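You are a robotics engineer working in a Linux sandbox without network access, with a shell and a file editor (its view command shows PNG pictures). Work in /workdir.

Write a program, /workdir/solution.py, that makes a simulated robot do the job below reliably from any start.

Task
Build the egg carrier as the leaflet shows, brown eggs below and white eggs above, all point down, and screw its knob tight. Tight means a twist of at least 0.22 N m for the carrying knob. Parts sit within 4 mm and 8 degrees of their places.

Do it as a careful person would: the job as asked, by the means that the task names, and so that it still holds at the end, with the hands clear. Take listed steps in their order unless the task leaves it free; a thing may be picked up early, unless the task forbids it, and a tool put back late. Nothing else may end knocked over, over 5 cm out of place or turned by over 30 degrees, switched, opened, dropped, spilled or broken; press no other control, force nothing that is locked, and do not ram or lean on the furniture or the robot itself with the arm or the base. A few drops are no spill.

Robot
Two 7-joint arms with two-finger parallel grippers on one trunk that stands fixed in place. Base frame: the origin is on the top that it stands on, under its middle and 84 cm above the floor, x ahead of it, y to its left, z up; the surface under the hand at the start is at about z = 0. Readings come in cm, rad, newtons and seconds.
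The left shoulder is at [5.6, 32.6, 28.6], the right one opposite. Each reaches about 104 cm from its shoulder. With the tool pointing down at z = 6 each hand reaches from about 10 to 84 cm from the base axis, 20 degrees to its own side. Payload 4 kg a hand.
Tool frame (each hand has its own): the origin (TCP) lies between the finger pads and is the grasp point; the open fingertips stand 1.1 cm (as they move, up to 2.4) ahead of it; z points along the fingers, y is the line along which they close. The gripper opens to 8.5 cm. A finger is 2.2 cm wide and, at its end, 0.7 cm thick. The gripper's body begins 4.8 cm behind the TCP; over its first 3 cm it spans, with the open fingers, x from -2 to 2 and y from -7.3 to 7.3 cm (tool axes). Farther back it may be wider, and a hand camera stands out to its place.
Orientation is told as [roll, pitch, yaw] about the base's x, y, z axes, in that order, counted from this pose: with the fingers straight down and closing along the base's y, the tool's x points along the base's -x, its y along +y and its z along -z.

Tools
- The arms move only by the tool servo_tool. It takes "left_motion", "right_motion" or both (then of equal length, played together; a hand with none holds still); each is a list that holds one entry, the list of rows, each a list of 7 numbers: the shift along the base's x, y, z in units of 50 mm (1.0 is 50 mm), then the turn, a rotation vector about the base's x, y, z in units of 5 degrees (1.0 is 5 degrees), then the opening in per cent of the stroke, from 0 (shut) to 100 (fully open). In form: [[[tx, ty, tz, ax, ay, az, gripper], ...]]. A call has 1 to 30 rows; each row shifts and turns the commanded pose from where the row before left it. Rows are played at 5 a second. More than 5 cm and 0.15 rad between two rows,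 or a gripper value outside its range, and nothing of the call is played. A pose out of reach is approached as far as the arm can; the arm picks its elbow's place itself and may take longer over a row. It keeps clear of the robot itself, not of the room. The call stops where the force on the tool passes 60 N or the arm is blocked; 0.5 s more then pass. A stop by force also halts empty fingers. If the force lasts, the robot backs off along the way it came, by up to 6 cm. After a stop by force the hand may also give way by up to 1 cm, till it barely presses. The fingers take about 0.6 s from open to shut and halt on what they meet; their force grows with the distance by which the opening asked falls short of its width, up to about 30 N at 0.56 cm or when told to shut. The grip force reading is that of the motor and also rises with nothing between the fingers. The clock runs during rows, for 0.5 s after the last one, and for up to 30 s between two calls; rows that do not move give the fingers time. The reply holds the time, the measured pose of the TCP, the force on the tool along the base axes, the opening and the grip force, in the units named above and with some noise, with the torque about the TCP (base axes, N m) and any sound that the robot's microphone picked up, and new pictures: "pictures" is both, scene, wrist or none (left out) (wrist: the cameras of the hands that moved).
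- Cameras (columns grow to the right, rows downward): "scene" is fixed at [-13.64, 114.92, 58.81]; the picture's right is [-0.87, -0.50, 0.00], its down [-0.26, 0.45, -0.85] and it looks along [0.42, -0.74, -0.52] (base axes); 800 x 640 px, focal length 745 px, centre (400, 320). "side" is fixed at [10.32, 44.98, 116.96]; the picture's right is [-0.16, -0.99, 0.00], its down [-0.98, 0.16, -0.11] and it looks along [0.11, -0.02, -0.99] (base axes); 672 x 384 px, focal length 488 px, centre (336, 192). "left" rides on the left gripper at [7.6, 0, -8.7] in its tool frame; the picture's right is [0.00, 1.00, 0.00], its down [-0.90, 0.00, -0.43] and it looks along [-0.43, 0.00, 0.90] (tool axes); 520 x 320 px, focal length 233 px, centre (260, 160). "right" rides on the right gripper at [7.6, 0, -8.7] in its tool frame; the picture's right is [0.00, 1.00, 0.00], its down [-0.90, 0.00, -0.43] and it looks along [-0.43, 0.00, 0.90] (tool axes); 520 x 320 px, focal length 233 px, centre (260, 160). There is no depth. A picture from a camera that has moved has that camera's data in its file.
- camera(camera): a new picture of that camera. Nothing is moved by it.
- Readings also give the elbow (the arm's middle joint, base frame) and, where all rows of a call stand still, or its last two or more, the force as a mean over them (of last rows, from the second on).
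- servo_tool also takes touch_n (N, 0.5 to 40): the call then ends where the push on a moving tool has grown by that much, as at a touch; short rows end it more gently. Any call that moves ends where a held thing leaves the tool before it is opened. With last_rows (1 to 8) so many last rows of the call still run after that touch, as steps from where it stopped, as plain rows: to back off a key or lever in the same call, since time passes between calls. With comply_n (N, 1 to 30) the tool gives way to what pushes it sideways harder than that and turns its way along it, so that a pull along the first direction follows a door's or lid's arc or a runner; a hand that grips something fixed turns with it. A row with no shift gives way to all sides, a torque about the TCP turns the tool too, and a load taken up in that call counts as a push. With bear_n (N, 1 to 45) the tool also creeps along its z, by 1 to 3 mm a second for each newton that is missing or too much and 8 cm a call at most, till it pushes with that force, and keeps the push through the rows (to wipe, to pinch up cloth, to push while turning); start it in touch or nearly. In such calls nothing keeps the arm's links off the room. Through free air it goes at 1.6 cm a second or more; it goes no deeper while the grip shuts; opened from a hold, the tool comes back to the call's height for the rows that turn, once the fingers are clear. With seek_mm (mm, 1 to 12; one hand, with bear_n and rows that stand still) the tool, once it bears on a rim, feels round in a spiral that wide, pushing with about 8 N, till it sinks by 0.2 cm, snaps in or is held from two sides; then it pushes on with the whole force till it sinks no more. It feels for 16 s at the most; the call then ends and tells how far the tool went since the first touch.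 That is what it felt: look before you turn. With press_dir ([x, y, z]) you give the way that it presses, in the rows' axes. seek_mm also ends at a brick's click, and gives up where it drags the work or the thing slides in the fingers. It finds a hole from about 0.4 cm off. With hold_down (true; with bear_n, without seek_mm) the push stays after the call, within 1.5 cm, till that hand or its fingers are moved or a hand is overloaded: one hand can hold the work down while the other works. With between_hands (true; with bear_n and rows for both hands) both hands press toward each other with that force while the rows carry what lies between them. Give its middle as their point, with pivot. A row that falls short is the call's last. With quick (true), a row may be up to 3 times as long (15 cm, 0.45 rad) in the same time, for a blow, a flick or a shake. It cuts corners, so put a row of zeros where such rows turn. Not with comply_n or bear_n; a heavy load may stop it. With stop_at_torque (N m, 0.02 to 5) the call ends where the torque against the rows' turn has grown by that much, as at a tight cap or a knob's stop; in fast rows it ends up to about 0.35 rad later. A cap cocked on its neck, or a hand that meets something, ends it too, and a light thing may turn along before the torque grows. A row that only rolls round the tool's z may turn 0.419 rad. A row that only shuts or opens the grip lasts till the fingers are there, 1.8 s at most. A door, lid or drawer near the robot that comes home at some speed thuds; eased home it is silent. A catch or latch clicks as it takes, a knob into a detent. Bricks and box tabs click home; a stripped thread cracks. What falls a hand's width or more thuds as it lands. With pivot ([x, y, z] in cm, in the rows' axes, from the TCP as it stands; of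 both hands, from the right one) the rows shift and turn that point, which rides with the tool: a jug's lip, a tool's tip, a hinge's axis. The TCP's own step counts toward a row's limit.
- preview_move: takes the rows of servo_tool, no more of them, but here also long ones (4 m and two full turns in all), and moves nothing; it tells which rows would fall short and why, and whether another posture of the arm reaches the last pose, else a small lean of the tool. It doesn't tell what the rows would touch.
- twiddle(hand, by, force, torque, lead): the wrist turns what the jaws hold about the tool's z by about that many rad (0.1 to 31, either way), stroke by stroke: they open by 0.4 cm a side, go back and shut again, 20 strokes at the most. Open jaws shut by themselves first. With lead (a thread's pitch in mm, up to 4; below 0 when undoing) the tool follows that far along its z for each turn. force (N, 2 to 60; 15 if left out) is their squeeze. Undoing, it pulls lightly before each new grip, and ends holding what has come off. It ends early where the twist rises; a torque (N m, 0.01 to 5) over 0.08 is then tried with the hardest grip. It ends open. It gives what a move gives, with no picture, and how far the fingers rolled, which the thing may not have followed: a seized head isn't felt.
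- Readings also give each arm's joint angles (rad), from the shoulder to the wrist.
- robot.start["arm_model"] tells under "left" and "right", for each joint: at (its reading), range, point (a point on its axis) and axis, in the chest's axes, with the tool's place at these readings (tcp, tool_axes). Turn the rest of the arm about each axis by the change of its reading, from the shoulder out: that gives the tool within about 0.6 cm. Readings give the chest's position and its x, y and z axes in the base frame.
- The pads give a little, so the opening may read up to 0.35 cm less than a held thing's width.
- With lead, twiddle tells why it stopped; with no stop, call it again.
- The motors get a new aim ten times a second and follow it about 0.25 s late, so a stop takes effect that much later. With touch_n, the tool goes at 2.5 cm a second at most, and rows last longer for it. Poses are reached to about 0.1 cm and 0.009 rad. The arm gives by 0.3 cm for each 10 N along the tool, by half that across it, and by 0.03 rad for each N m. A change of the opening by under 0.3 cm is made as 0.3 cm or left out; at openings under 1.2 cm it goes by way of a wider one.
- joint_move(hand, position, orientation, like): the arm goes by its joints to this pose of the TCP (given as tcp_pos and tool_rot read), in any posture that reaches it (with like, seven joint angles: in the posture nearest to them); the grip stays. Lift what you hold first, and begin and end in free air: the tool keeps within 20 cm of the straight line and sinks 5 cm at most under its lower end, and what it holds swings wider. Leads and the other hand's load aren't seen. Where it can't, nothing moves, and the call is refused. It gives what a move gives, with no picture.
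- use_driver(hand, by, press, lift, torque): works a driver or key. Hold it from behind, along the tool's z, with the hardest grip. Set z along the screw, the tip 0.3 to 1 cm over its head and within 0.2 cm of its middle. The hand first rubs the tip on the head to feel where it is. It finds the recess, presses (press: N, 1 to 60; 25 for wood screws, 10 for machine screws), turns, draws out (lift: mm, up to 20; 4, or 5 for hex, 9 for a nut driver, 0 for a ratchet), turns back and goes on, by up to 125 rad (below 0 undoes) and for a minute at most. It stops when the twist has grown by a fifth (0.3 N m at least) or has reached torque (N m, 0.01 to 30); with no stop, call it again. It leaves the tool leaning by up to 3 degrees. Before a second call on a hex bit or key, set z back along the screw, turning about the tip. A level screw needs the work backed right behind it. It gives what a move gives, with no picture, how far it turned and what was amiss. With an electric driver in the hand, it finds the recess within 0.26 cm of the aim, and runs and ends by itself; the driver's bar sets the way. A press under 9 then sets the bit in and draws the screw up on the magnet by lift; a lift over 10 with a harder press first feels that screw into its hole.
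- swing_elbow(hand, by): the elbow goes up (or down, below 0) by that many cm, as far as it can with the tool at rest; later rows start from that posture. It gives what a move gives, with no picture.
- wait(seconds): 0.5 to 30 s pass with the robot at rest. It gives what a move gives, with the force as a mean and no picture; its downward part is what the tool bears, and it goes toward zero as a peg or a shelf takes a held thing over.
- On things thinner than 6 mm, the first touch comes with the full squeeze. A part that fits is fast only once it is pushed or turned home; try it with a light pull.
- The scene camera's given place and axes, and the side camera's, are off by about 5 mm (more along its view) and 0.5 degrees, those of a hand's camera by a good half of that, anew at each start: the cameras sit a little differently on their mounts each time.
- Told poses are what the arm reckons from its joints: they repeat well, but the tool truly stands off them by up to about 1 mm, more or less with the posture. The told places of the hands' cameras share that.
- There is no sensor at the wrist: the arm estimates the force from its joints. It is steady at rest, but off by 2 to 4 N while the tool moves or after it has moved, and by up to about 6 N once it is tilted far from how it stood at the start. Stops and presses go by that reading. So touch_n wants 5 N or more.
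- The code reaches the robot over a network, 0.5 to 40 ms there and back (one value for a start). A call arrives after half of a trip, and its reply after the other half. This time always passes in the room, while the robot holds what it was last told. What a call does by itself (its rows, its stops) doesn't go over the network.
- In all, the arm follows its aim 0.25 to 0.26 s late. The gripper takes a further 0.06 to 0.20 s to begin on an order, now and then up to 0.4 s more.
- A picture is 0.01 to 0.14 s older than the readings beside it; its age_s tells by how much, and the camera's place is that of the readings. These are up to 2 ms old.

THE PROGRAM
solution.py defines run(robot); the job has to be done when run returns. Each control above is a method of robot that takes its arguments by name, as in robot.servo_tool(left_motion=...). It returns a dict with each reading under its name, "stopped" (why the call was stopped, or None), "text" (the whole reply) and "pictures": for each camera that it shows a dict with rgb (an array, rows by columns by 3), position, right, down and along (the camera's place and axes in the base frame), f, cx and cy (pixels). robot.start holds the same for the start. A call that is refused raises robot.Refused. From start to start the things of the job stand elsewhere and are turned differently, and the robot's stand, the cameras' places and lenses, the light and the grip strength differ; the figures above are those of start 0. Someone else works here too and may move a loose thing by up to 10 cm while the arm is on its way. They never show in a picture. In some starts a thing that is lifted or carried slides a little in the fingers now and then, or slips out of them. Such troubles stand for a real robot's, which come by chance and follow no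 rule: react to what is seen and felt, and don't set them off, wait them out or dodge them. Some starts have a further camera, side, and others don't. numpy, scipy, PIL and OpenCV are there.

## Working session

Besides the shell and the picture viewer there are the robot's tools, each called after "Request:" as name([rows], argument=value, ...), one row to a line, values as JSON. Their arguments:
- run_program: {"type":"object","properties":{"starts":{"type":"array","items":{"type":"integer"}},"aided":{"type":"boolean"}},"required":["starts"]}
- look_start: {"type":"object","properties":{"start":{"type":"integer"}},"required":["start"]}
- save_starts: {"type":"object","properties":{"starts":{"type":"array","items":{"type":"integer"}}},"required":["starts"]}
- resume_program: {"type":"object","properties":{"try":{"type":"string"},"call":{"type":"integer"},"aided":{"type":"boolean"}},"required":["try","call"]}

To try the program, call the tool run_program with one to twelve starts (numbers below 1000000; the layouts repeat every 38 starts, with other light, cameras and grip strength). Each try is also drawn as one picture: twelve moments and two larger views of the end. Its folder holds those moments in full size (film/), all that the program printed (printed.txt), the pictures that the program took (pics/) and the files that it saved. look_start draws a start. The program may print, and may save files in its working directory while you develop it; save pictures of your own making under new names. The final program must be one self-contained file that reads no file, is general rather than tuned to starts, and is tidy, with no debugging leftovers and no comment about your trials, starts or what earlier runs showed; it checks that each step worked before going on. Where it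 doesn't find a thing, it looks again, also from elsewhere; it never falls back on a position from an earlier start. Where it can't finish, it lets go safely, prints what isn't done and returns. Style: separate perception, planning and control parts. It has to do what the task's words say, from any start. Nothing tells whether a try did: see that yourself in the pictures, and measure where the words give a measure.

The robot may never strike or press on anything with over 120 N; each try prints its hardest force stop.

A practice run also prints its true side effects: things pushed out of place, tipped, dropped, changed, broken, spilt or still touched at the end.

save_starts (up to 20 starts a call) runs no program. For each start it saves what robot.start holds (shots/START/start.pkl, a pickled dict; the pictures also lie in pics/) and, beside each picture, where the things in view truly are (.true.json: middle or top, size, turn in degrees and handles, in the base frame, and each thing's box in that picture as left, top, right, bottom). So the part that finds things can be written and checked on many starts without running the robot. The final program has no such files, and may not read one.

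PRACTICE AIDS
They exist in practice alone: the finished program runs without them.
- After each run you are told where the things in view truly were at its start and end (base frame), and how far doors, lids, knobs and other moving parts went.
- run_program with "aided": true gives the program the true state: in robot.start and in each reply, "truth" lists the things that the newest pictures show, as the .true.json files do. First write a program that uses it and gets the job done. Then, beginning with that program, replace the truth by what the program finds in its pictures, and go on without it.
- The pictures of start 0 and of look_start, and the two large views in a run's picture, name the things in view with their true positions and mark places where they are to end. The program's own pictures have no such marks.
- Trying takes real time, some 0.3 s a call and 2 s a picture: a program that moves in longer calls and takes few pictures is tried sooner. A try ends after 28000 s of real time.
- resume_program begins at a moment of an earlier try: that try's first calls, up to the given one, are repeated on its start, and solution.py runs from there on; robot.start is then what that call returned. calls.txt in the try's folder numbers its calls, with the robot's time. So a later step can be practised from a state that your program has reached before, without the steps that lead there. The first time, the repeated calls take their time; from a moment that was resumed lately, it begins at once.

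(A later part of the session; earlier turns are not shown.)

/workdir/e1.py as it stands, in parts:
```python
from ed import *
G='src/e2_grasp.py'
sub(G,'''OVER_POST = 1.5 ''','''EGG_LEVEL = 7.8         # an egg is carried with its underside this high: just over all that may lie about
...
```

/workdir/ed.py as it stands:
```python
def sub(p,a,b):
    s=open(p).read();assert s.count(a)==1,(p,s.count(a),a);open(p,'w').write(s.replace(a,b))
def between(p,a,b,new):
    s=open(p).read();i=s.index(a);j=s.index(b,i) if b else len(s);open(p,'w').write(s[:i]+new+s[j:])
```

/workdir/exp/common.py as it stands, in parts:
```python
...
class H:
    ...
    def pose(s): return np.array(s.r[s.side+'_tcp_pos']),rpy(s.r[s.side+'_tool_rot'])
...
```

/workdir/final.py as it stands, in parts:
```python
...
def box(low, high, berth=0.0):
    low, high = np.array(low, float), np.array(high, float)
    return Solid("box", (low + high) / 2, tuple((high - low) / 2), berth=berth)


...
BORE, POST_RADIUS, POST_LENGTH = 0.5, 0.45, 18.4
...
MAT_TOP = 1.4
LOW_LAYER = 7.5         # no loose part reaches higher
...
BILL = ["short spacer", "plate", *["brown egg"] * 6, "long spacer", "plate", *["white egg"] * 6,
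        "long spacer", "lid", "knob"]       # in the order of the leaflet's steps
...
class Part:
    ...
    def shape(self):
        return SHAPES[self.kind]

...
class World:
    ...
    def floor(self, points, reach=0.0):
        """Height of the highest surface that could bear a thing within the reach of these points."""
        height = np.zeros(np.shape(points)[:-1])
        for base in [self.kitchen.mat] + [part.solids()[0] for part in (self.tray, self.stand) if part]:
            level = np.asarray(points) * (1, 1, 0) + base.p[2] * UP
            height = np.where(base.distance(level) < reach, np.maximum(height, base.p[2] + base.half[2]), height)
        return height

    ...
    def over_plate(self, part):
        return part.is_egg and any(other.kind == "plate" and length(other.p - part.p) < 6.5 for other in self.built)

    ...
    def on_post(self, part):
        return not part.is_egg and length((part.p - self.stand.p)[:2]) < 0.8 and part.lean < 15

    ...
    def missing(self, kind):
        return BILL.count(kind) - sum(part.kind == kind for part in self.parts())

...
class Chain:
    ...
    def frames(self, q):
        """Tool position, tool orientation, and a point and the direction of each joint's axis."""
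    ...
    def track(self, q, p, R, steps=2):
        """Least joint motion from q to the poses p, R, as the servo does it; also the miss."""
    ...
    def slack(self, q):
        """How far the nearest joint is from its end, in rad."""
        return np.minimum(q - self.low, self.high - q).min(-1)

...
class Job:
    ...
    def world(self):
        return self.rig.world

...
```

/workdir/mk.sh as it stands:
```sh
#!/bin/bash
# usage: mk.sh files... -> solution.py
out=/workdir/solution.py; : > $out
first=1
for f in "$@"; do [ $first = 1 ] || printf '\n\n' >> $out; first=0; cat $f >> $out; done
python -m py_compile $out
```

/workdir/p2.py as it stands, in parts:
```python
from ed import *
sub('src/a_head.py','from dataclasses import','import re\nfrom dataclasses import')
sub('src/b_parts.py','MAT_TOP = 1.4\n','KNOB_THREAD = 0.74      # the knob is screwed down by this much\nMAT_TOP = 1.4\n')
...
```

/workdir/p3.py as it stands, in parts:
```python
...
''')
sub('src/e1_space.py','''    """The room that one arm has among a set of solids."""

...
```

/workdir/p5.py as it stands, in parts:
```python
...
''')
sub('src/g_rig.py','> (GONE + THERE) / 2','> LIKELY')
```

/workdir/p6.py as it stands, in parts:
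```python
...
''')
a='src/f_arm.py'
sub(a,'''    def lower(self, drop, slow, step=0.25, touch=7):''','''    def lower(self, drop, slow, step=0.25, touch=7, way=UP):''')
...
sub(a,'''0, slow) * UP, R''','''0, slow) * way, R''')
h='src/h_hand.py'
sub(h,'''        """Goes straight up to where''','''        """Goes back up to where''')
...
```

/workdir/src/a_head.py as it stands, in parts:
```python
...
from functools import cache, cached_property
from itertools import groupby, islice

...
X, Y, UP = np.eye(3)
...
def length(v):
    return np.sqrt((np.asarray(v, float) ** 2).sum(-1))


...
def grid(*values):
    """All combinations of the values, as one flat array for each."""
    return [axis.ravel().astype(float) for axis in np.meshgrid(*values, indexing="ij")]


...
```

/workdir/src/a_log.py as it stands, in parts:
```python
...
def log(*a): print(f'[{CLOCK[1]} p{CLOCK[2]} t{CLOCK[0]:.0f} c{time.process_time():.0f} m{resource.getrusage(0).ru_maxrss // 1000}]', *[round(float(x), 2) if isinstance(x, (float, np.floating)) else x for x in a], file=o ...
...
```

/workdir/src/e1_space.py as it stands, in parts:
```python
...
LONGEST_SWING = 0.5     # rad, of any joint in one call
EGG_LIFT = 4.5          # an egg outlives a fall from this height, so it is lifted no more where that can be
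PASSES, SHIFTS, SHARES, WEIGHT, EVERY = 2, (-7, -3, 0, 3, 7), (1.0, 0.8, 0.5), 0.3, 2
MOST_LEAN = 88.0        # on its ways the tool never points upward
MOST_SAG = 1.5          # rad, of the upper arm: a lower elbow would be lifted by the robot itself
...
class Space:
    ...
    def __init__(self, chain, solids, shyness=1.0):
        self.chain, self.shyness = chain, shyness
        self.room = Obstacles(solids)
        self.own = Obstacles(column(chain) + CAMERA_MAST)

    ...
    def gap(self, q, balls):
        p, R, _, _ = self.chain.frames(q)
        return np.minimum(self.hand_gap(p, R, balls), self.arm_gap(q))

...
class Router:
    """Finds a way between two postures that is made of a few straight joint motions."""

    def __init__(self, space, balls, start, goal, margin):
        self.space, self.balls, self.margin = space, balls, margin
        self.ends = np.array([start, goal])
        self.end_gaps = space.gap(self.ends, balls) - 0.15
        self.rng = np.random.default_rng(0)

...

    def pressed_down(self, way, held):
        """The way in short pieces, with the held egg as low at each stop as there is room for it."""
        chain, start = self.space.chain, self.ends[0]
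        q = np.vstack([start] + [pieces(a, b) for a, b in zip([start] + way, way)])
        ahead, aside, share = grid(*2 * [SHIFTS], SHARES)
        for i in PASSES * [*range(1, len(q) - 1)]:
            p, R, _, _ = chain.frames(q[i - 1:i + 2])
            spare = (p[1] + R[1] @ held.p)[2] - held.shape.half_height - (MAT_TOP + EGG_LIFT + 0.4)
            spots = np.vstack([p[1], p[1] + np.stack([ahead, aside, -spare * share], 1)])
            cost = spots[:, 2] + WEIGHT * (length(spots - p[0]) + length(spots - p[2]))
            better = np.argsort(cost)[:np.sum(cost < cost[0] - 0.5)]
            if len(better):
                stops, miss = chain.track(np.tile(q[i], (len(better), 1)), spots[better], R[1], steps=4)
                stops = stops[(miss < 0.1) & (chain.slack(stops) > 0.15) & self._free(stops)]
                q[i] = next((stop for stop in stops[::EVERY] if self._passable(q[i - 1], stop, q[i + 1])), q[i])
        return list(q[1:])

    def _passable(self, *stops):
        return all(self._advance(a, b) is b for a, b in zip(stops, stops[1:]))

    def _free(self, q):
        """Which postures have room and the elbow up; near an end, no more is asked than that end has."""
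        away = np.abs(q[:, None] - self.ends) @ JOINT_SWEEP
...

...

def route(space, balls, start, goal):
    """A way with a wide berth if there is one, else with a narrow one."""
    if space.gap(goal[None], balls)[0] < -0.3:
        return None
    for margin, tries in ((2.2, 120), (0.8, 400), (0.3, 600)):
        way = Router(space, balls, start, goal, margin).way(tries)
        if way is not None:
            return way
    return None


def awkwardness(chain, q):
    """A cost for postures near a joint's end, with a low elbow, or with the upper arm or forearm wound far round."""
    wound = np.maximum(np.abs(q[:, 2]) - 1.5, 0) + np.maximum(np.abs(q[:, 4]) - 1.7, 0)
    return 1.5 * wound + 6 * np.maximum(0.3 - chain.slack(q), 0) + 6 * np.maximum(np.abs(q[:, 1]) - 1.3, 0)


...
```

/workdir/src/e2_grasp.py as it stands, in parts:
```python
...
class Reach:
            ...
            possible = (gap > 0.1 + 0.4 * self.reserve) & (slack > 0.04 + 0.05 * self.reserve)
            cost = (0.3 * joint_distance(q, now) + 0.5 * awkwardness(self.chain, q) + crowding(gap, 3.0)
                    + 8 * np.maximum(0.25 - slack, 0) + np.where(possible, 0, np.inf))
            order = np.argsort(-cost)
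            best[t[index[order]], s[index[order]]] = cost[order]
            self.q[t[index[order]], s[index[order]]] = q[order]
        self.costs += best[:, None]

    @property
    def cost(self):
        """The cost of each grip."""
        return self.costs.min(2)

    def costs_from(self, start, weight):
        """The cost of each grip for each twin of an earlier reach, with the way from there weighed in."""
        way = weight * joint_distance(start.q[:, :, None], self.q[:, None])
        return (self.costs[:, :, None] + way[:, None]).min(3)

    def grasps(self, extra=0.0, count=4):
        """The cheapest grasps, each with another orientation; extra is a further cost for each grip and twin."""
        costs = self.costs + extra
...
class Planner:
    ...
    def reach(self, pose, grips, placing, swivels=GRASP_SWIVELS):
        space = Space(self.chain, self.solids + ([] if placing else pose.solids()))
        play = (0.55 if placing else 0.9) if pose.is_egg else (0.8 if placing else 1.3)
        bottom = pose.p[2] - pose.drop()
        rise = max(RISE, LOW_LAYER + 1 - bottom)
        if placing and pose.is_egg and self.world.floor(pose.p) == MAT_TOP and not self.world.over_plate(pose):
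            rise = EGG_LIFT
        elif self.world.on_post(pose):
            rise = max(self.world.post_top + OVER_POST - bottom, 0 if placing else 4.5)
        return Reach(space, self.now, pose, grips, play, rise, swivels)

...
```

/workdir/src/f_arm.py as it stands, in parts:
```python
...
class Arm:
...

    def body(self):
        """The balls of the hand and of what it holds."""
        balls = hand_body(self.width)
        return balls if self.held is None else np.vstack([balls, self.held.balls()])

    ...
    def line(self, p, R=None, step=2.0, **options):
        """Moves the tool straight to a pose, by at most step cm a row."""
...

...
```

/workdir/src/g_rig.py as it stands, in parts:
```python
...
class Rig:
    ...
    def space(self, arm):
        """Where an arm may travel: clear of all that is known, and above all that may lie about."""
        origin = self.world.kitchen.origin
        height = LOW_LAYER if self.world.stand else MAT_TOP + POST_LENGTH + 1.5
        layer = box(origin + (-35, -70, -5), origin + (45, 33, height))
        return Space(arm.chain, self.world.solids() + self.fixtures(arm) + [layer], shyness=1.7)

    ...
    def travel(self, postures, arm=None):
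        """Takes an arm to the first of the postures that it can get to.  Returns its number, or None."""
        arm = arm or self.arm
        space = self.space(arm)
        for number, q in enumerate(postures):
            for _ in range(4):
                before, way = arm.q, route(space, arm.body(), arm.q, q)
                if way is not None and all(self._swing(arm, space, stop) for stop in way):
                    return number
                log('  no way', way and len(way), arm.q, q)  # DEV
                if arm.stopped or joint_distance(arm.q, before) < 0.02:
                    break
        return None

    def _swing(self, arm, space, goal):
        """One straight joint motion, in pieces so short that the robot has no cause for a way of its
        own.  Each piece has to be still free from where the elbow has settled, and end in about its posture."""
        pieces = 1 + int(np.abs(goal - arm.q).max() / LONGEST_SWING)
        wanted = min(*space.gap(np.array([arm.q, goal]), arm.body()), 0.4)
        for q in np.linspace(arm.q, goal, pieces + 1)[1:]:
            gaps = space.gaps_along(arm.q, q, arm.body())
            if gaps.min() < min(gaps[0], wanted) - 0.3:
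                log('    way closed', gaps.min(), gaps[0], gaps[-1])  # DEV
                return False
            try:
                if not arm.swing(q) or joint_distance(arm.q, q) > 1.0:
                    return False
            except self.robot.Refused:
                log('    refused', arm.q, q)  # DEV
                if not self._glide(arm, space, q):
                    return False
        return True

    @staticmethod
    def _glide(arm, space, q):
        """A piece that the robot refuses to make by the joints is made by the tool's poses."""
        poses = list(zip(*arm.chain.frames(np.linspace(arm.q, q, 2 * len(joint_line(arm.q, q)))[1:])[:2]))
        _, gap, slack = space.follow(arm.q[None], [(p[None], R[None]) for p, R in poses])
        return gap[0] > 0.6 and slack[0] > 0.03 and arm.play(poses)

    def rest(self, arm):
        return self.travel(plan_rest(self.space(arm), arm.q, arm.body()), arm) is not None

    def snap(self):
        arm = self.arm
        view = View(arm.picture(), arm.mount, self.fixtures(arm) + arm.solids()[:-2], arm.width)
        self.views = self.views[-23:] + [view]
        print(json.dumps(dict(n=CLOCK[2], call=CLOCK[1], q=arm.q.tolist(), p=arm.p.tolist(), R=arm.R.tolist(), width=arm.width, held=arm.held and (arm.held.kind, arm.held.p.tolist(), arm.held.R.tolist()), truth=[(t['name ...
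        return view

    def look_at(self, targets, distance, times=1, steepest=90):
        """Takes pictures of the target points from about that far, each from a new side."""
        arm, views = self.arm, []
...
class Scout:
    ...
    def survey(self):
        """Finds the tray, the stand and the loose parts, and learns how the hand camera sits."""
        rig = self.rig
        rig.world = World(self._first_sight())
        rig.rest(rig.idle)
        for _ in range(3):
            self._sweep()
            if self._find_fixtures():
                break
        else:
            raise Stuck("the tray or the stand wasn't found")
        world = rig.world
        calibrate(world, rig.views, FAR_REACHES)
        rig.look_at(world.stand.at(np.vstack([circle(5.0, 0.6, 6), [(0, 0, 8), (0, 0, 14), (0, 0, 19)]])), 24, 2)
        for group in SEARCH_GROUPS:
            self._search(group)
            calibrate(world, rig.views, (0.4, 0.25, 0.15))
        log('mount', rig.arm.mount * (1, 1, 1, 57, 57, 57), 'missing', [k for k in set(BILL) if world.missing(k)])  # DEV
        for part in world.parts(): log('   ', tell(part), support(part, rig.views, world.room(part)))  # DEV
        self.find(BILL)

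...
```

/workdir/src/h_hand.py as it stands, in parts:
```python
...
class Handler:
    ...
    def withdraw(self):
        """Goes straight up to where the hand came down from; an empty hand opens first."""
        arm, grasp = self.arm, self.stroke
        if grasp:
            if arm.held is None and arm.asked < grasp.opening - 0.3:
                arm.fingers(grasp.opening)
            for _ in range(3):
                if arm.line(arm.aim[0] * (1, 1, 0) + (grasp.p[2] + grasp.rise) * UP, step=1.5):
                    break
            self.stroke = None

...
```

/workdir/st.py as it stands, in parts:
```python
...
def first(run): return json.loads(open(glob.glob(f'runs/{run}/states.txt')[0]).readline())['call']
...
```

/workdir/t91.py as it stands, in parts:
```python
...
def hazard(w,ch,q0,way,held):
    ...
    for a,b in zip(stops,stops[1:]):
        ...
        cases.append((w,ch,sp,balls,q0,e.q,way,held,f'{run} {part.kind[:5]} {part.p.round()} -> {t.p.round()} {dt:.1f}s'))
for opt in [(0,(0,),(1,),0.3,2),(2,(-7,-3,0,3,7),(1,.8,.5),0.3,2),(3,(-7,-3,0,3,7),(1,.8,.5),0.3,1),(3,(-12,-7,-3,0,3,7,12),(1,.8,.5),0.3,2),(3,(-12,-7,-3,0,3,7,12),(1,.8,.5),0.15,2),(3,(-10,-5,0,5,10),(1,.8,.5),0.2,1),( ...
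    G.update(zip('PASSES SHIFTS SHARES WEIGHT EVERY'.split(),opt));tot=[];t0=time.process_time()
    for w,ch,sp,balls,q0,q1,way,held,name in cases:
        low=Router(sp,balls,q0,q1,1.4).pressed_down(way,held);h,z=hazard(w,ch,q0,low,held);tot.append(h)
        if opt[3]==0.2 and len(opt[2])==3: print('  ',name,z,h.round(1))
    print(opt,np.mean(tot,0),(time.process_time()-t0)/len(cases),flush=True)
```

```bash
cd /workdir && python - <<'E'
from ed import sub
f='src/e1_space.py'
sub(f,'PASSES, SHIFTS, SHARES, WEIGHT, EVERY = 2, (-7, -3, 0, 3, 7), (1.0, 0.8, 0.5), 0.3, 2\n','')
s=open(f).read()
a=s.index('    def pressed_down');b=s.index('    def _passable')
s=s[:a]+'''    def pressed_down(self, way, excess):
        """The way in short pieces, with the tool as low at each stop as there is room for it.  excess tells
        by how much the tool is higher than it should be in a posture."""
        chain, start = self.space.chain, self.ends[0]
        q = np.vstack([start] + [pieces(a, b) for a, b in zip([start] + way, way)])
        ahead, aside, share = grid(range(-10, 11, 5), range(-10, 11, 5), (1.0, 0.8, 0.5))
        for i in 3 * [*range(1, len(q) - 1)]:
            (before, p, after), R, _, _ = chain.frames(q[i - 1:i + 2])
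            spots = np.vstack([p, p + np.stack([ahead, aside, -excess(q[i]) * share], 1)])
            cost = spots[:, 2] + 0.2 * (length(spots - before) + length(spots - after))
            better = np.argsort(cost)[:np.sum(cost < cost[0] - 0.5)]
            if len(better):
                stops, miss = chain.track(np.tile(q[i], (len(better), 1)), spots[better], R[1], steps=4)
                stops = stops[(miss < 0.1) & (chain.slack(stops) > 0.15) & self._free(stops)]
                q[i] = next((stop for stop in stops if self._passable(q[i - 1], stop, q[i + 1])), q[i])
        return q[1:]

'''+s[b:]
open(f,'w').write(s)
sub(f,'def __init__(self, space, balls, start, goal, margin):','def __init__(self, space, balls, start, goal, margin, seed=0):')
sub(f,'default_rng(0)','default_rng(seed)')
sub(f,'def route(space, balls, start, goal):','def route(space, balls, start, goal, seed=0):')
sub(f,'Router(space, balls, start, goal, margin).way(tries)','Router(space, balls, start, goal, margin, seed).way(tries)')
sub(f,'''def awkwardness(''','''def low_route(space, balls, start, goal, egg):
    """A short way that keeps a held egg near the mat, where a fall does it no harm; None if there is no way."""
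    def excess(q):
        p, R, _, _ = space.chain.frames(q)
        return (p + R @ egg.p)[:, 2] - egg.shape.half_height - (MAT_TOP + EGG_LIFT + 0.4)

    router = Router(space, balls, start, goal, 1.4)
    found = takewhile(bool, (route(space, balls, start, goal, seed) for seed in range(4)))
    return min((router.pressed_down(way, excess) for way in found), default=None,
               key=lambda way: np.sum(3 + np.abs(excess(way))))


def awkwardness(''')
sub('src/a_head.py','import groupby, islice','import groupby, islice, takewhile')
f='src/g_rig.py'
sub(f,'''        """Where an arm may travel: clear of all that is known, and above all that may lie about."""
        origin = self.world.kitchen.origin
        height = LOW_LAYER if self.world.stand else MAT_TOP + POST_LENGTH + 1.5
''','''        """Where an arm may travel: clear of all that is known, and above all that may lie about.  With
        an egg it may stay lower, as long as no part is missing."""
        origin = self.world.kitchen.origin
        height = LOW_LAYER if self.world.stand else MAT_TOP + POST_LENGTH + 1.5
        if arm.has_egg and not any(map(self.world.missing, set(BILL) - {arm.held.kind})):
            height = EGG_LIFT
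''')
sub(f,'''                before, way = arm.q, route(space, arm.body(), arm.q, q)
''','''                before, trip = arm.q, (space, arm.body(), arm.q, q)
                way = low_route(*trip, arm.held) if arm.has_egg else route(*trip)
''')
sub(f,"log('  no way', way and len(way), arm.q, q)","log('  no way', way is not None and len(way), arm.q, q)")
sub(f,'''        """One straight joint motion, in pieces so short that the robot has no cause for a way of its
        own.  Each piece has to be still free from where the elbow has settled, and end in about its posture."""
        pieces = 1 + int(np.abs(goal - arm.q).max() / LONGEST_SWING)
''','''        """One straight joint motion, in pieces.  Each has to be still free from where the elbow has
        settled, and end in about its posture."""
''')
sub(f,'for q in np.linspace(arm.q, goal, pieces + 1)[1:]:','for q in pieces(arm.q, goal):')
f='src/f_arm.py'
sub(f,'''    def body(self):''','''    @property
    def has_egg(self):
        return self.held is not None and self.held.is_egg

    def body(self):''')
f='src/h_hand.py'
sub(f,'''        """Goes straight up to where the hand came down from; an empty hand opens first."""''','''        """Goes straight up to where the hand came down from, or less far with an egg; an empty hand opens first."""''')
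sub(f,'''            for _ in range(3):
                if arm.line(arm.aim[0] * (1, 1, 0) + (grasp.p[2] + grasp.rise) * UP, step=1.5):''','''            height = grasp.p[2] + (EGG_LIFT if arm.has_egg else grasp.rise)
            for _ in range(3):
                if arm.line(arm.aim[0] * (1, 1, 0) + height * UP, step=1.5):''')
t=open('t91.py').read()
a=t.index("for opt in");t=t[:a]+'''tot=[];t0=time.process_time()
for w,ch,sp,balls,q0,q1,way,held,name in cases:
    t1=time.process_time();low=low_route(sp,balls,q0,q1,held);h,z=hazard(w,ch,q0,list(low),held);tot.append(h)
    print('  ',name,f'{time.process_time()-t1:.1f}s',z,h.round(1))
print(np.mean(tot,0),(time.process_time()-t0)/len(cases),flush=True)
'''
open('t91.py','w').write(t)
E
./mk.sh src/*.py
(timeout 400 python t91.py 031_start366 031_start376 > o1.txt 2>&1 &  timeout 400 python t91.py 031_start368 031_start371 > o2.txt 2>&1; wait); cat o1.txt o2.txt
```

```text
   031_start366 brown [24. 65.  5.] -> [22. 49.  6.] 0.1s 1.1s [ 6  6 10] [4.3 1.  0. ]
   031_start366 brown [30. 65.  5.] -> [32. 54.  6.] 0.0s 0.0s [10] [1.2 0.8 0. ]
   031_start366 brown [24. 71.  5.] -> [27. 57.  6.] 0.0s 0.0s [10] [2.  0.7 0. ]
   031_start366 brown [30. 71.  5.] -> [27. 46.  6.] 0.4s 2.2s [ 6  6  6  6  7 10] [11.5  1.3  0. ]
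   031_start366 brown [24. 77.  5.] -> [22. 54.  6.] 0.0s 0.2s [ 6 10] [3.5 0.8 0. ]
   031_start366 brown [30. 77.  5.] -> [32. 49.  6.] 0.4s 3.2s [ 6  6  6  6  6 10] [9.7 1.  0. ]
   031_start366 white [32. 37.  4.] -> [22. 49. 13.] 0.7s 3.8s [ 6  7  6  6 14 11  6  6  6 11 17] [18.2 12.3  6.2]
   031_start366 white [42. 65.  5.] -> [32. 54. 13.] 0.0s 0.1s [ 6  6 17] [4.9 1.4 1.2]
   031_start366 white [36. 71.  5.] -> [27. 57. 13.] 0.0s 0.0s [17] [1.9 1.4 0.9]
   031_start366 white [42. 71.  5.] -> [27. 46. 13.] 0.4s 3.0s [ 6  6  6  6  6  7  7  8  6  9 13 17] [18.7  5.6  3. ]
   031_start366 white [36. 77.  5.] -> [27. 46. 13.] 0.3s 2.6s [ 6  6  6  6 15 18 13 17] [13.3  6.3  6. ]
   031_start366 white [42. 77.  5.] -> [22. 54. 13.] 0.0s 1.3s [ 6  6  6  6  6 17] [9.4 1.1 0.7]
   031_start376 brown [24. 45.  5.] -> [22. 34.  6.] 0.1s 0.4s [ 6  6 10] [4.3 1.3 0. ]
   031_start376 brown [30. 45.  5.] -> [32. 29.  6.] 0.4s 2.1s [ 6  6  6  7  8  7 14 14  6  6  6  6  6 10] [21.6  5.4  3.5]
   031_start376 brown [24. 51.  5.] -> [22. 29.  6.] 0.3s 2.2s [ 6  6  6  6 15 15  6  6 10] [15.6  8.7  5. ]
   031_start376 brown [30. 51.  5.] -> [32. 34.  6.] 0.0s 0.2s [ 6 10] [2.3 0.8 0. ]
   031_start376 brown [30. 57.  5.] -> [27. 37.  6.] 0.1s 0.5s [ 6  6  6 10] [6.6 0.9 0. ]
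   031_start376 brown [24. 57.  5.] -> [27. 26.  6.] 0.3s 1.4s [ 6  6  6 17 20 15  6  6  6 10] [17.8  8.   5.9]
   031_start376 white [36. 45.  5.] -> [22. 34. 13.] 0.1s 0.8s [ 7 17] [3.3 1.1 0.9]
   031_start376 white [42. 45.  5.] -> [32. 29. 13.] 0.5s 3.4s [ 6  6  6  6  7  6 11 17] [13.8  3.2  2.2]
   031_start376 white [36. 51.  5.] -> [22. 29. 13.] 0.6s 4.3s [ 8  9  8  6  6  6  6  6  6 17] [17.   1.5  1. ]
   031_start376 white [42. 51.  5.] -> [32. 34. 13.] 0.0s 0.3s [ 6 17] [3.  1.4 1.1]
   031_start376 white [36. 57.  5.] -> [27. 37. 13.] 0.1s 0.4s [ 6  6  6  6  6 12 17] [10.6  2.1  1.3]
   031_start376 white [42. 57.  5.] -> [27. 26. 13.] 0.4s 2.4s [ 6  6  6  6 14 14  6 12 17] [14.7  7.7  5.8]
[9.55 3.16 1.86] 1.5001142443750002
   031_start368 brown [26. 49.  4.] -> [27. 67.  6.] 0.3s 3.5s [10  6  6  7 10] [7.4 5.4 0.5]
   031_start368 brown [30. 75.  5.] -> [27. 56.  6.] 0.4s 2.8s [ 6  6  6  6  6 10 10 10] [12.7  4.4  0. ]
   031_start368 brown [24. 75.  5.] -> [22. 64.  6.] 0.1s 0.8s [ 6 10] [3.3 2.4 0. ]
   031_start368 brown [24. 81.  5.] -> [32. 59.  6.] 0.1s 2.2s [ 7 10] [3.  1.1 0. ]
   031_start368 brown [24. 87.  5.] -> [22. 59.  6.] 0.0s 1.0s [ 6  7  6  8 10] [7.9 4.4 0. ]
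   031_start368 brown [30. 87.  5.] -> [32. 64.  6.] 0.0s 0.3s [ 6  6  6 10] [6.4 1.1 0. ]
   031_start368 white [36. 49.  4.] -> [27. 67. 13.] 0.3s 3.5s [ 6  8 12  9  6 11 17] [11.3  9.5  4.4]
   031_start368 white [42. 75.  5.] -> [27. 56. 13.] 0.3s 2.4s [ 6  6  7  7  6  6  6  6  6 17] [17.5  3.   1.1]
   031_start368 white [36. 81.  5.] -> [22. 64. 13.] 0.1s 0.7s [ 6  6  6  6  6 14 17] [9.7 2.3 1.7]
   031_start368 white [42. 81.  5.] -> [32. 59. 13.] 0.2s 1.5s [ 6  6  6 14 17] [8.2 2.6 2.1]
   031_start368 white [36. 87.  5.] -> [22. 59. 13.] 0.1s 1.3s [ 6  6  6 17] [6.5 3.3 1.4]
   031_start368 white [42. 87.  5.] -> [32. 64. 13.] 0.0s 0.1s [ 6  6 17] [5.7 1.4 1. ]
   031_start371 brown [29. 18.  4.] -> [22. 34.  6.] 0.8s 4.3s [ 6  6  6  6  6  7  8 10  7 10] [17.   2.4  0. ]
   031_start371 brown [24. 45.  5.] -> [32. 29.  6.] 0.8s 2.6s [ 6  8 10  8  6  6  6  7  6 10] [17.6  2.6  0. ]
   031_start371 brown [30. 51.  5.] -> [27. 37.  6.] 0.0s 0.0s [10] [1.5 0.6 0. ]
   031_start371 brown [24. 51.  5.] -> [27. 26.  6.] 1.0s 5.6s [ 6  7  6  7  7  7  7  9 11  8  8 10] [20.4 13.1  0. ]
   031_start371 brown [24. 51.  5.] -> [27. 26.  6.] 0.9s 4.8s [ 6  7  6  7  7  7  7  9 11  8  8 10] [20.4 13.1  0. ]
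   031_start371 brown [30. 57.  5.] -> [22. 29.  6.] 0.5s 3.8s [ 6  6  7  9  9  9  7  6  6  6  6 10] [19.9  8.   0. ]
   031_start371 brown [35.  7.  4.] -> [32. 13.  4.] 0.0s 0.4s [6 6 6 5] [5.2 0.  0. ]
   031_start371 brown [24. 57.  5.] -> [32. 34.  6.] 0.2s 0.6s [ 6  6  6 10] [7.6 1.3 0. ]
   031_start371 white [36. 45.  5.] -> [22. 34. 13.] 0.1s 0.9s [ 6 17] [3.4 1.4 0.9]
   031_start371 white [41. 45.  5.] -> [32. 29. 13.] 0.6s 3.3s [ 7  6  7  6  7  6  6  6  6  7  7 12 17] [21.7  3.1  2.2]
   031_start371 white [41. 51.  5.] -> [22. 29. 13.] 1.1s 4.7s [ 6  6  6 17 17  6 12 14 12  6  6  7 12 17] [23.8 17.8 12.6]
   031_start371 white [35. 57.  5.] -> [32. 34. 13.] 0.0s 0.1s [ 6 17] [3.6 1.4 1.1]
   031_start371 white [41. 57.  5.] -> [27. 37. 13.] 0.0s 0.1s [ 6  6 17] [4.7 1.3 0.9]
   031_start371 white [57. 54.  2.] -> [ 24. -19.   4.] 1.6s 11.2s [ 6  6  9  9 13  6  6  6  6  6  6  6  6  5] [23.2  9.5  1.9]
   031_start371 white [ 24. -15.   4.] -> [27. 26. 13.] 0.2s 1.2s [ 6  6  6  6  6 17] [10.7  2.1  1. ]
[11.13  4.39  1.22] 2.363460203814815
```

```bash
cd /workdir && python - <<'E'
from ed import sub
sub('src/e2_grasp.py','''        if placing and pose.is_egg and self.world.floor(pose.p) == MAT_TOP and not self.world.over_plate(pose):
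            rise = EGG_LIFT
        elif self.world.on_post(pose):
''','''        if self.world.on_post(pose):
''')
sub('src/e1_space.py','for seed in range(4)','for seed in range(3)')
f='src/g_rig.py'
sub(f,'''        """Where an arm may travel: clear of all that is known, and above all that may lie about.  With
        an egg it may stay lower, as long as no part is missing."""
''','''        """Where an arm may travel: clear of all that is known and, but with an egg, above all that may lie about."""
''')
sub(f,'''        if arm.has_egg and not any(map(self.world.missing, set(BILL) - {arm.held.kind})):
            height = EGG_LIFT
        layer = box(origin + (-35, -70, -5), origin + (45, 33, height))
''','''        layer = box(origin + (-35, -70, -5), origin + (45, 33, EGG_LIFT - 0.7 if arm.has_egg else height))
''')
E
./mk.sh src/*.py; python lint.py; cat t86.py; diff -r src src_bak9
```

```text
unused []
undefined []
  local unused adjust {'mount'}
2552 lines; over 120: 0 max 120
from st import *
import time
G=Planner.transfer.__globals__;best=[]
G['log']=lambda *a:best.append(a[1][0]) if 'options' in a[0] else None
def pickrun(lay):
    for d in sorted(glob.glob('runs/0*_start*'),reverse=True):
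        if int(d.split('start')[1])%38==lay and os.path.exists(d+'/states.txt') and d[5:8] not in('029','018'):
            run=d[5:]
            try: w,ch,q,fx,m=state(run,first(run))
            except Exception: continue
            if len(w.loose)==len(BILL) and not w.built: return run,w,ch,q,fx
for lay in map(int,sys.argv[1:]):
    r=pickrun(lay)
    if not r: print(lay,'no state');continue
    run,w,ch,q,fx=r;t0=time.time();notes=[];costs=[]
    def carry(part,goal):
        global q
        gs,t=Planner(w,ch,q,fx,part).transfer(goal)
        if not gs: notes.append(f'NO {part.kind} {part.p.round(1)} lean {part.lean:.0f}');return None
        g=gs[0];costs.append(best[-1]);w.forget(part)
        held=part.seen_from(g.p,g.R)
        g2=list(Planner(w,ch,g.q,fx,t).reach(t,Grips.of(held,g.width),True).grasps())
        if not g2: notes.append(f'NOPUT {part.kind} {part.p.round(1)}')
        else: q=g2[0].q
        if t is not goal or abs(g.q[1])>1.35 or abs(q[1])>1.35: notes.append(f'{part.kind} {part.p.round(1)} lean {part.lean:.0f} c{best[-1]:.1f} w{g.width:.2f} q2 {g.q[1]:.2f},{q[1]:.2f}'+(' staged'*(t is not goal)))
        if not w.in_carrier(t): w.loose.append(t)
        return t
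    def place(goal):
        for _ in range(5):
            c=sorted((p for p in w.loose if p.kind==goal.kind),key=lambda part:(length(part.p-goal.p)>2,part.lean>15,w.floor(part.p)>MAT_TOP,length(part.p-goal.p)))
            t=next(filter(None,(carry(p,goal) for p in c)),None)
            if t is goal: w.built.append(goal);return
            if t is None: break
        notes.append('FAILED '+goal.kind);w.built.append(goal)
    for kind,_ in groupby(BILL):
        if kind=='plate':
            for part in [p for p in w.loose if length(p.p-w.stand.p)<20]:
                later=Planner(w,ch,q,fx+[w.full_carrier()],part)
                if not later.in_place(): notes.append('clear');carry(part,min(later.stages(),key=lambda s:s.lean))
        if kind.endswith('egg'):
            plate=w.tier()[0]
            for h in Planner(w,ch,q,fx,Part(kind,plate.p)).hole_order(plate): place(Part(kind,plate.holes()[h]+EGG_SEAT*UP))
        else: place(w.next_on_post(kind).shifted(KNOB_THREAD*UP*(kind=='knob')))
    k=w.built[-1]
    print(lay,run,f'{time.time()-t0:.0f}s mean {np.mean(costs):.1f} knob',len(Planner(w,ch,q,fx,k).from_above()),*notes,sep='\n    ' if notes else ' ',flush=True)
diff -r src/a_head.py src_bak9/a_head.py
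10c10
< from itertools import groupby, islice, takewhile
---
> from itertools import groupby, islice
diff -r src/e1_space.py src_bak9/e1_space.py
7,8d6
< LONGEST_SWING = 0.5     # rad, of any joint in one call
< EGG_LIFT = 4.5          # an egg outlives a fall from this height, so it is lifted no more where that can be
22,26d19
< def pieces(a, b):
<     """Stops on the straight way from one posture to another, so close that the robot needs no way of its own."""
<     return np.linspace(a, b, 2 + int(np.abs(b - a).max() / LONGEST_SWING))[1:]
< 
< 
77c70
<     def __init__(self, space, balls, start, goal, margin, seed=0):
---
>     def __init__(self, space, balls, start, goal, margin):
81c74
<         self.rng = np.random.default_rng(seed)
---
>         self.rng = np.random.default_rng(0)
98,117d90
<     def pressed_down(self, way, excess):
<         """The way in short pieces, with the tool as low at each stop as there is room for it.  excess tells
<         by how much the tool is higher than it should be in a posture."""
<         chain, start = self.space.chain, self.ends[0]
<         q = np.vstack([start] + [pieces(a, b) for a, b in zip([start] + way, way)])
<         ahead, aside, share = grid(range(-10, 11, 5), range(-10, 11, 5), (1.0, 0.8, 0.5))
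<         for i in 3 * [*range(1, len(q) - 1)]:
<             (before, p, after), R, _, _ = chain.frames(q[i - 1:i + 2])
<             spots = np.vstack([p, p + np.stack([ahead, aside, -excess(q[i]) * share], 1)])
<             cost = spots[:, 2] + 0.2 * (length(spots - before) + length(spots - after))
<             better = np.argsort(cost)[:np.sum(cost < cost[0] - 0.5)]
<             if len(better):
<                 stops, miss = chain.track(np.tile(q[i], (len(better), 1)), spots[better], R[1], steps=4)
<                 stops = stops[(miss < 0.1) & (chain.slack(stops) > 0.15) & self._free(stops)]
<                 q[i] = next((stop for stop in stops if self._passable(q[i - 1], stop, q[i + 1])), q[i])
<         return q[1:]
< 
<     def _passable(self, *stops):
<         return all(self._advance(a, b) is b for a, b in zip(stops, stops[1:]))
< 
159a133,135
>         def passable(*stops):
>             return all(self._advance(a, b) is b for a, b in zip(stops, stops[1:]))
> 
163c139
<                 far = next((j for j in range(len(way) - 1, i + 1, -1) if self._passable(way[i], way[j])), i + 1)
---
>                 far = next((j for j in range(len(way) - 1, i + 1, -1) if passable(way[i], way[j])), i + 1)
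170c146
<                     if self._passable(before, way[i] + pull * joints, after):
---
>                     if passable(before, way[i] + pull * joints, after):
176c152
< def route(space, balls, start, goal, seed=0):
---
> def route(space, balls, start, goal):
181c157
<         way = Router(space, balls, start, goal, margin, seed).way(tries)
---
>         way = Router(space, balls, start, goal, margin).way(tries)
185,196d160
< 
< 
< def low_route(space, balls, start, goal, egg):
<     """A short way that keeps a held egg near the mat, where a fall does it no harm; None if there is no way."""
<     def excess(q):
<         p, R, _, _ = space.chain.frames(q)
<         return (p + R @ egg.p)[:, 2] - egg.shape.half_height - (MAT_TOP + EGG_LIFT + 0.4)
< 
<     router = Router(space, balls, start, goal, 1.4)
<     found = takewhile(bool, (route(space, balls, start, goal, seed) for seed in range(3)))
<     return min((router.pressed_down(way, excess) for way in found), default=None,
<                key=lambda way: np.sum(3 + np.abs(excess(way))))
diff -r src/e2_grasp.py src_bak9/e2_grasp.py
146,150d145
<     def costs_from(self, start, weight):
<         """The cost of each grip for each twin of an earlier reach, with the way from there weighed in."""
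<         way = weight * joint_distance(start.q[:, :, None], self.q[:, None])
<         return (self.costs[:, :, None] + way[:, None]).min(3)
< 
152,153c147,148
<         """The cheapest grasps, each with another orientation; extra is a further cost for each grip and twin."""
<         costs = self.costs + extra
---
>         """The cheapest grasps, each with another orientation; extra is a further cost for each grip."""
>         costs = self.costs + np.asarray(extra)[..., None]
201,203c196,198
<         end = self.reach(goal, grips, True)
<         start, final = self.reach(self.part, grips.only(np.isfinite(end.cost)), False), end.cost
<         options = [((start.cost + final).min(), start, end.costs_from(start, 0.6 * goal.is_egg), goal)]
---
>         final = self.reach(goal, grips, True).cost
>         start = self.reach(self.part, grips.only(np.isfinite(final)), False)
>         options = [((start.cost + final).min(), start, final, goal)]
215c210
<                         options.append(((start.cost + cost).min() + rest, start, cost[..., None], stage))
---
>                         options.append(((start.cost + cost).min() + rest, start, cost, stage))
diff -r src/f_arm.py src_bak9/f_arm.py
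74,77d73
<     @property
<     def has_egg(self):
<         return self.held is not None and self.held.is_egg
< 
diff -r src/g_rig.py src_bak9/g_rig.py
4a5,7
> LONGEST_SWING = 0.5     # rad, of any joint in one call
> 
> 
18c21
<         """Where an arm may travel: clear of all that is known and, but with an egg, above all that may lie about."""
---
>         """Where an arm may travel: clear of all that is known, and above all that may lie about."""
21c24
<         layer = box(origin + (-35, -70, -5), origin + (45, 33, EGG_LIFT - 0.7 if arm.has_egg else height))
---
>         layer = box(origin + (-35, -70, -5), origin + (45, 33, height))
39,40c42
<                 before, trip = arm.q, (space, arm.body(), arm.q, q)
<                 way = low_route(*trip, arm.held) if arm.has_egg else route(*trip)
---
>                 before, way = arm.q, route(space, arm.body(), arm.q, q)
43c45
<                 log('  no way', way is not None and len(way), arm.q, q)  # DEV
---
>                 log('  no way', way and len(way), arm.q, q)  # DEV
49,50c51,53
<         """One straight joint motion, in pieces.  Each has to be still free from where the elbow has
<         settled, and end in about its posture."""
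---
>         """One straight joint motion, in pieces so short that the robot has no cause for a way of its
>         own.  Each piece has to be still free from where the elbow has settled, and end in about its posture."""
>         pieces = 1 + int(np.abs(goal - arm.q).max() / LONGEST_SWING)
52c55
<         for q in pieces(arm.q, goal):
---
>         for q in np.linspace(arm.q, goal, pieces + 1)[1:]:
diff -r src/h_hand.py src_bak9/h_hand.py
18c18
<         """Goes straight up to where the hand came down from, or less far with an egg; an empty hand opens first."""
---
>         """Goes straight up to where the hand came down from; an empty hand opens first."""
23d22
<             height = grasp.p[2] + (EGG_LIFT if arm.has_egg else grasp.rise)
25c24
<                 if arm.line(arm.aim[0] * (1, 1, 0) + height * UP, step=1.5):
---
>                 if arm.line(arm.aim[0] * (1, 1, 0) + (grasp.p[2] + grasp.rise) * UP, step=1.5):
```

```bash
cd /workdir && python - <<'E'
from ed import sub
f='src/g_rig.py'
sub(f,'''        space = self.space(arm)
        for number, q in enumerate(postures):''','''        space = self.space(arm)
        self._rise(arm, space)
        for number, q in enumerate(postures):''')
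sub(f,'''    def _swing(self, arm, space, goal):''','''    @staticmethod
    def _rise(arm, space):
        """A hand that is down among the things goes straight up first, if that frees it."""
        lifts = np.arange(17.0)
        q, miss = arm.chain.track(np.tile(arm.q, (len(lifts), 1)), arm.p + lifts[:, None] * UP, arm.R, steps=4)
        gaps = space.gap(q, arm.body())
        free = np.argmax((gaps > 0.5) & (miss < 0.1))
        if gaps[0] < -0.1 and free and gaps[:free].min() > gaps[0] - 0.1:
            log('  rise', gaps[0], free)  # DEV
            arm.line(arm.p + lifts[free] * UP, touch_n=10)

    def _swing(self, arm, space, goal):''')
E
./mk.sh src/*.py; python lint.py; grep -n "travel(" src/*.py; cat odd.sh; (timeout 200 python t86.py 2 29 > o1.txt 2>&1 &  timeout 200 python t86.py 20 35 > o2.txt 2>&1; wait); cat o1.txt o2.txt
```

```text
unused []
undefined []
  local unused adjust {'mount'}
2563 lines; over 120: 0 max 120
src/g_rig.py:33:    def travel(self, postures, arm=None):
src/g_rig.py:86:        return self.travel(plan_rest(self.space(arm), arm.q, arm.body()), arm) is not None
src/g_rig.py:101:            if self.travel(postures) is not None:
src/h_hand.py:88:        number = rig.travel(grasp.q for grasp in grasps)
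src/h_hand.py:122:        rig.travel(good_postures(rig.space(arm), arm.q, p, R, depth + R[:, 2] @ arm.held.p + askew / 30, arm.body()))
src/h_hand.py:143:            number = rig.travel(grasp.q for grasp in grasps)
#!/bin/bash
# odd.sh RUNPREFIX: unusual log lines
for d in runs/$1*; do echo "## $d $(tail -1 $d/log.txt | cut -c1-24)"; grep -E '!!|STRAY|FAULT|taken as|TURN BACK|LOST|SLIPPED|MISSED|GONE|no way|no grasp|aside|way closed|refused|doubt|found|missing \[.+\]' $d/log.txt | cut -c1-${2:-150} | head -${3:-12}; done
2
    030_start306
    79s mean 5.2 knob
    4
    white egg [59.3 43.1  2.3] lean 106 c17.6 w5.62 q2 1.04,0.45 staged
    white egg [32.   0.   3.7] lean 106 c8.7 w4.28 q2 0.67,1.38
29
    031_start371
    103s mean 6.1 knob
    4
    clear
    brown egg [12.4 28.9  2. ] lean 88 c14.5 w4.41 q2 0.77,0.90 staged
    brown egg [35.   7.1  3.5] lean 80 c13.0 w4.28 q2 -0.85,-0.80 staged
    brown egg [32.  13.1  3.5] lean 80 c8.3 w4.28 q2 1.43,0.75
    white egg [57.  54.4  2.4] lean 116 c16.7 w5.38 q2 0.71,-1.10 staged
20
    028_start324
    83s mean 5.1 knob
    4
    white egg [54.9 67.3  2.4] lean 111 c20.9 w5.38 q2 1.08,0.52 staged
    white egg [31.9 16.5  3.7] lean 111 c12.2 w4.28 q2 1.37,1.29 staged
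35
    031_start377
    68s mean 4.8 knob
    4
    white egg [52.7 51.4  2.1] lean 86 c13.5 w4.28 q2 0.92,0.63 staged
    white egg [32.1 13.   3.5] lean 80 c7.8 w4.28 q2 1.41,0.40
```

```bash
cd /workdir && cp -r src src_bak10 && cp solution.py sol_032.py
```

```text
(no output)
```

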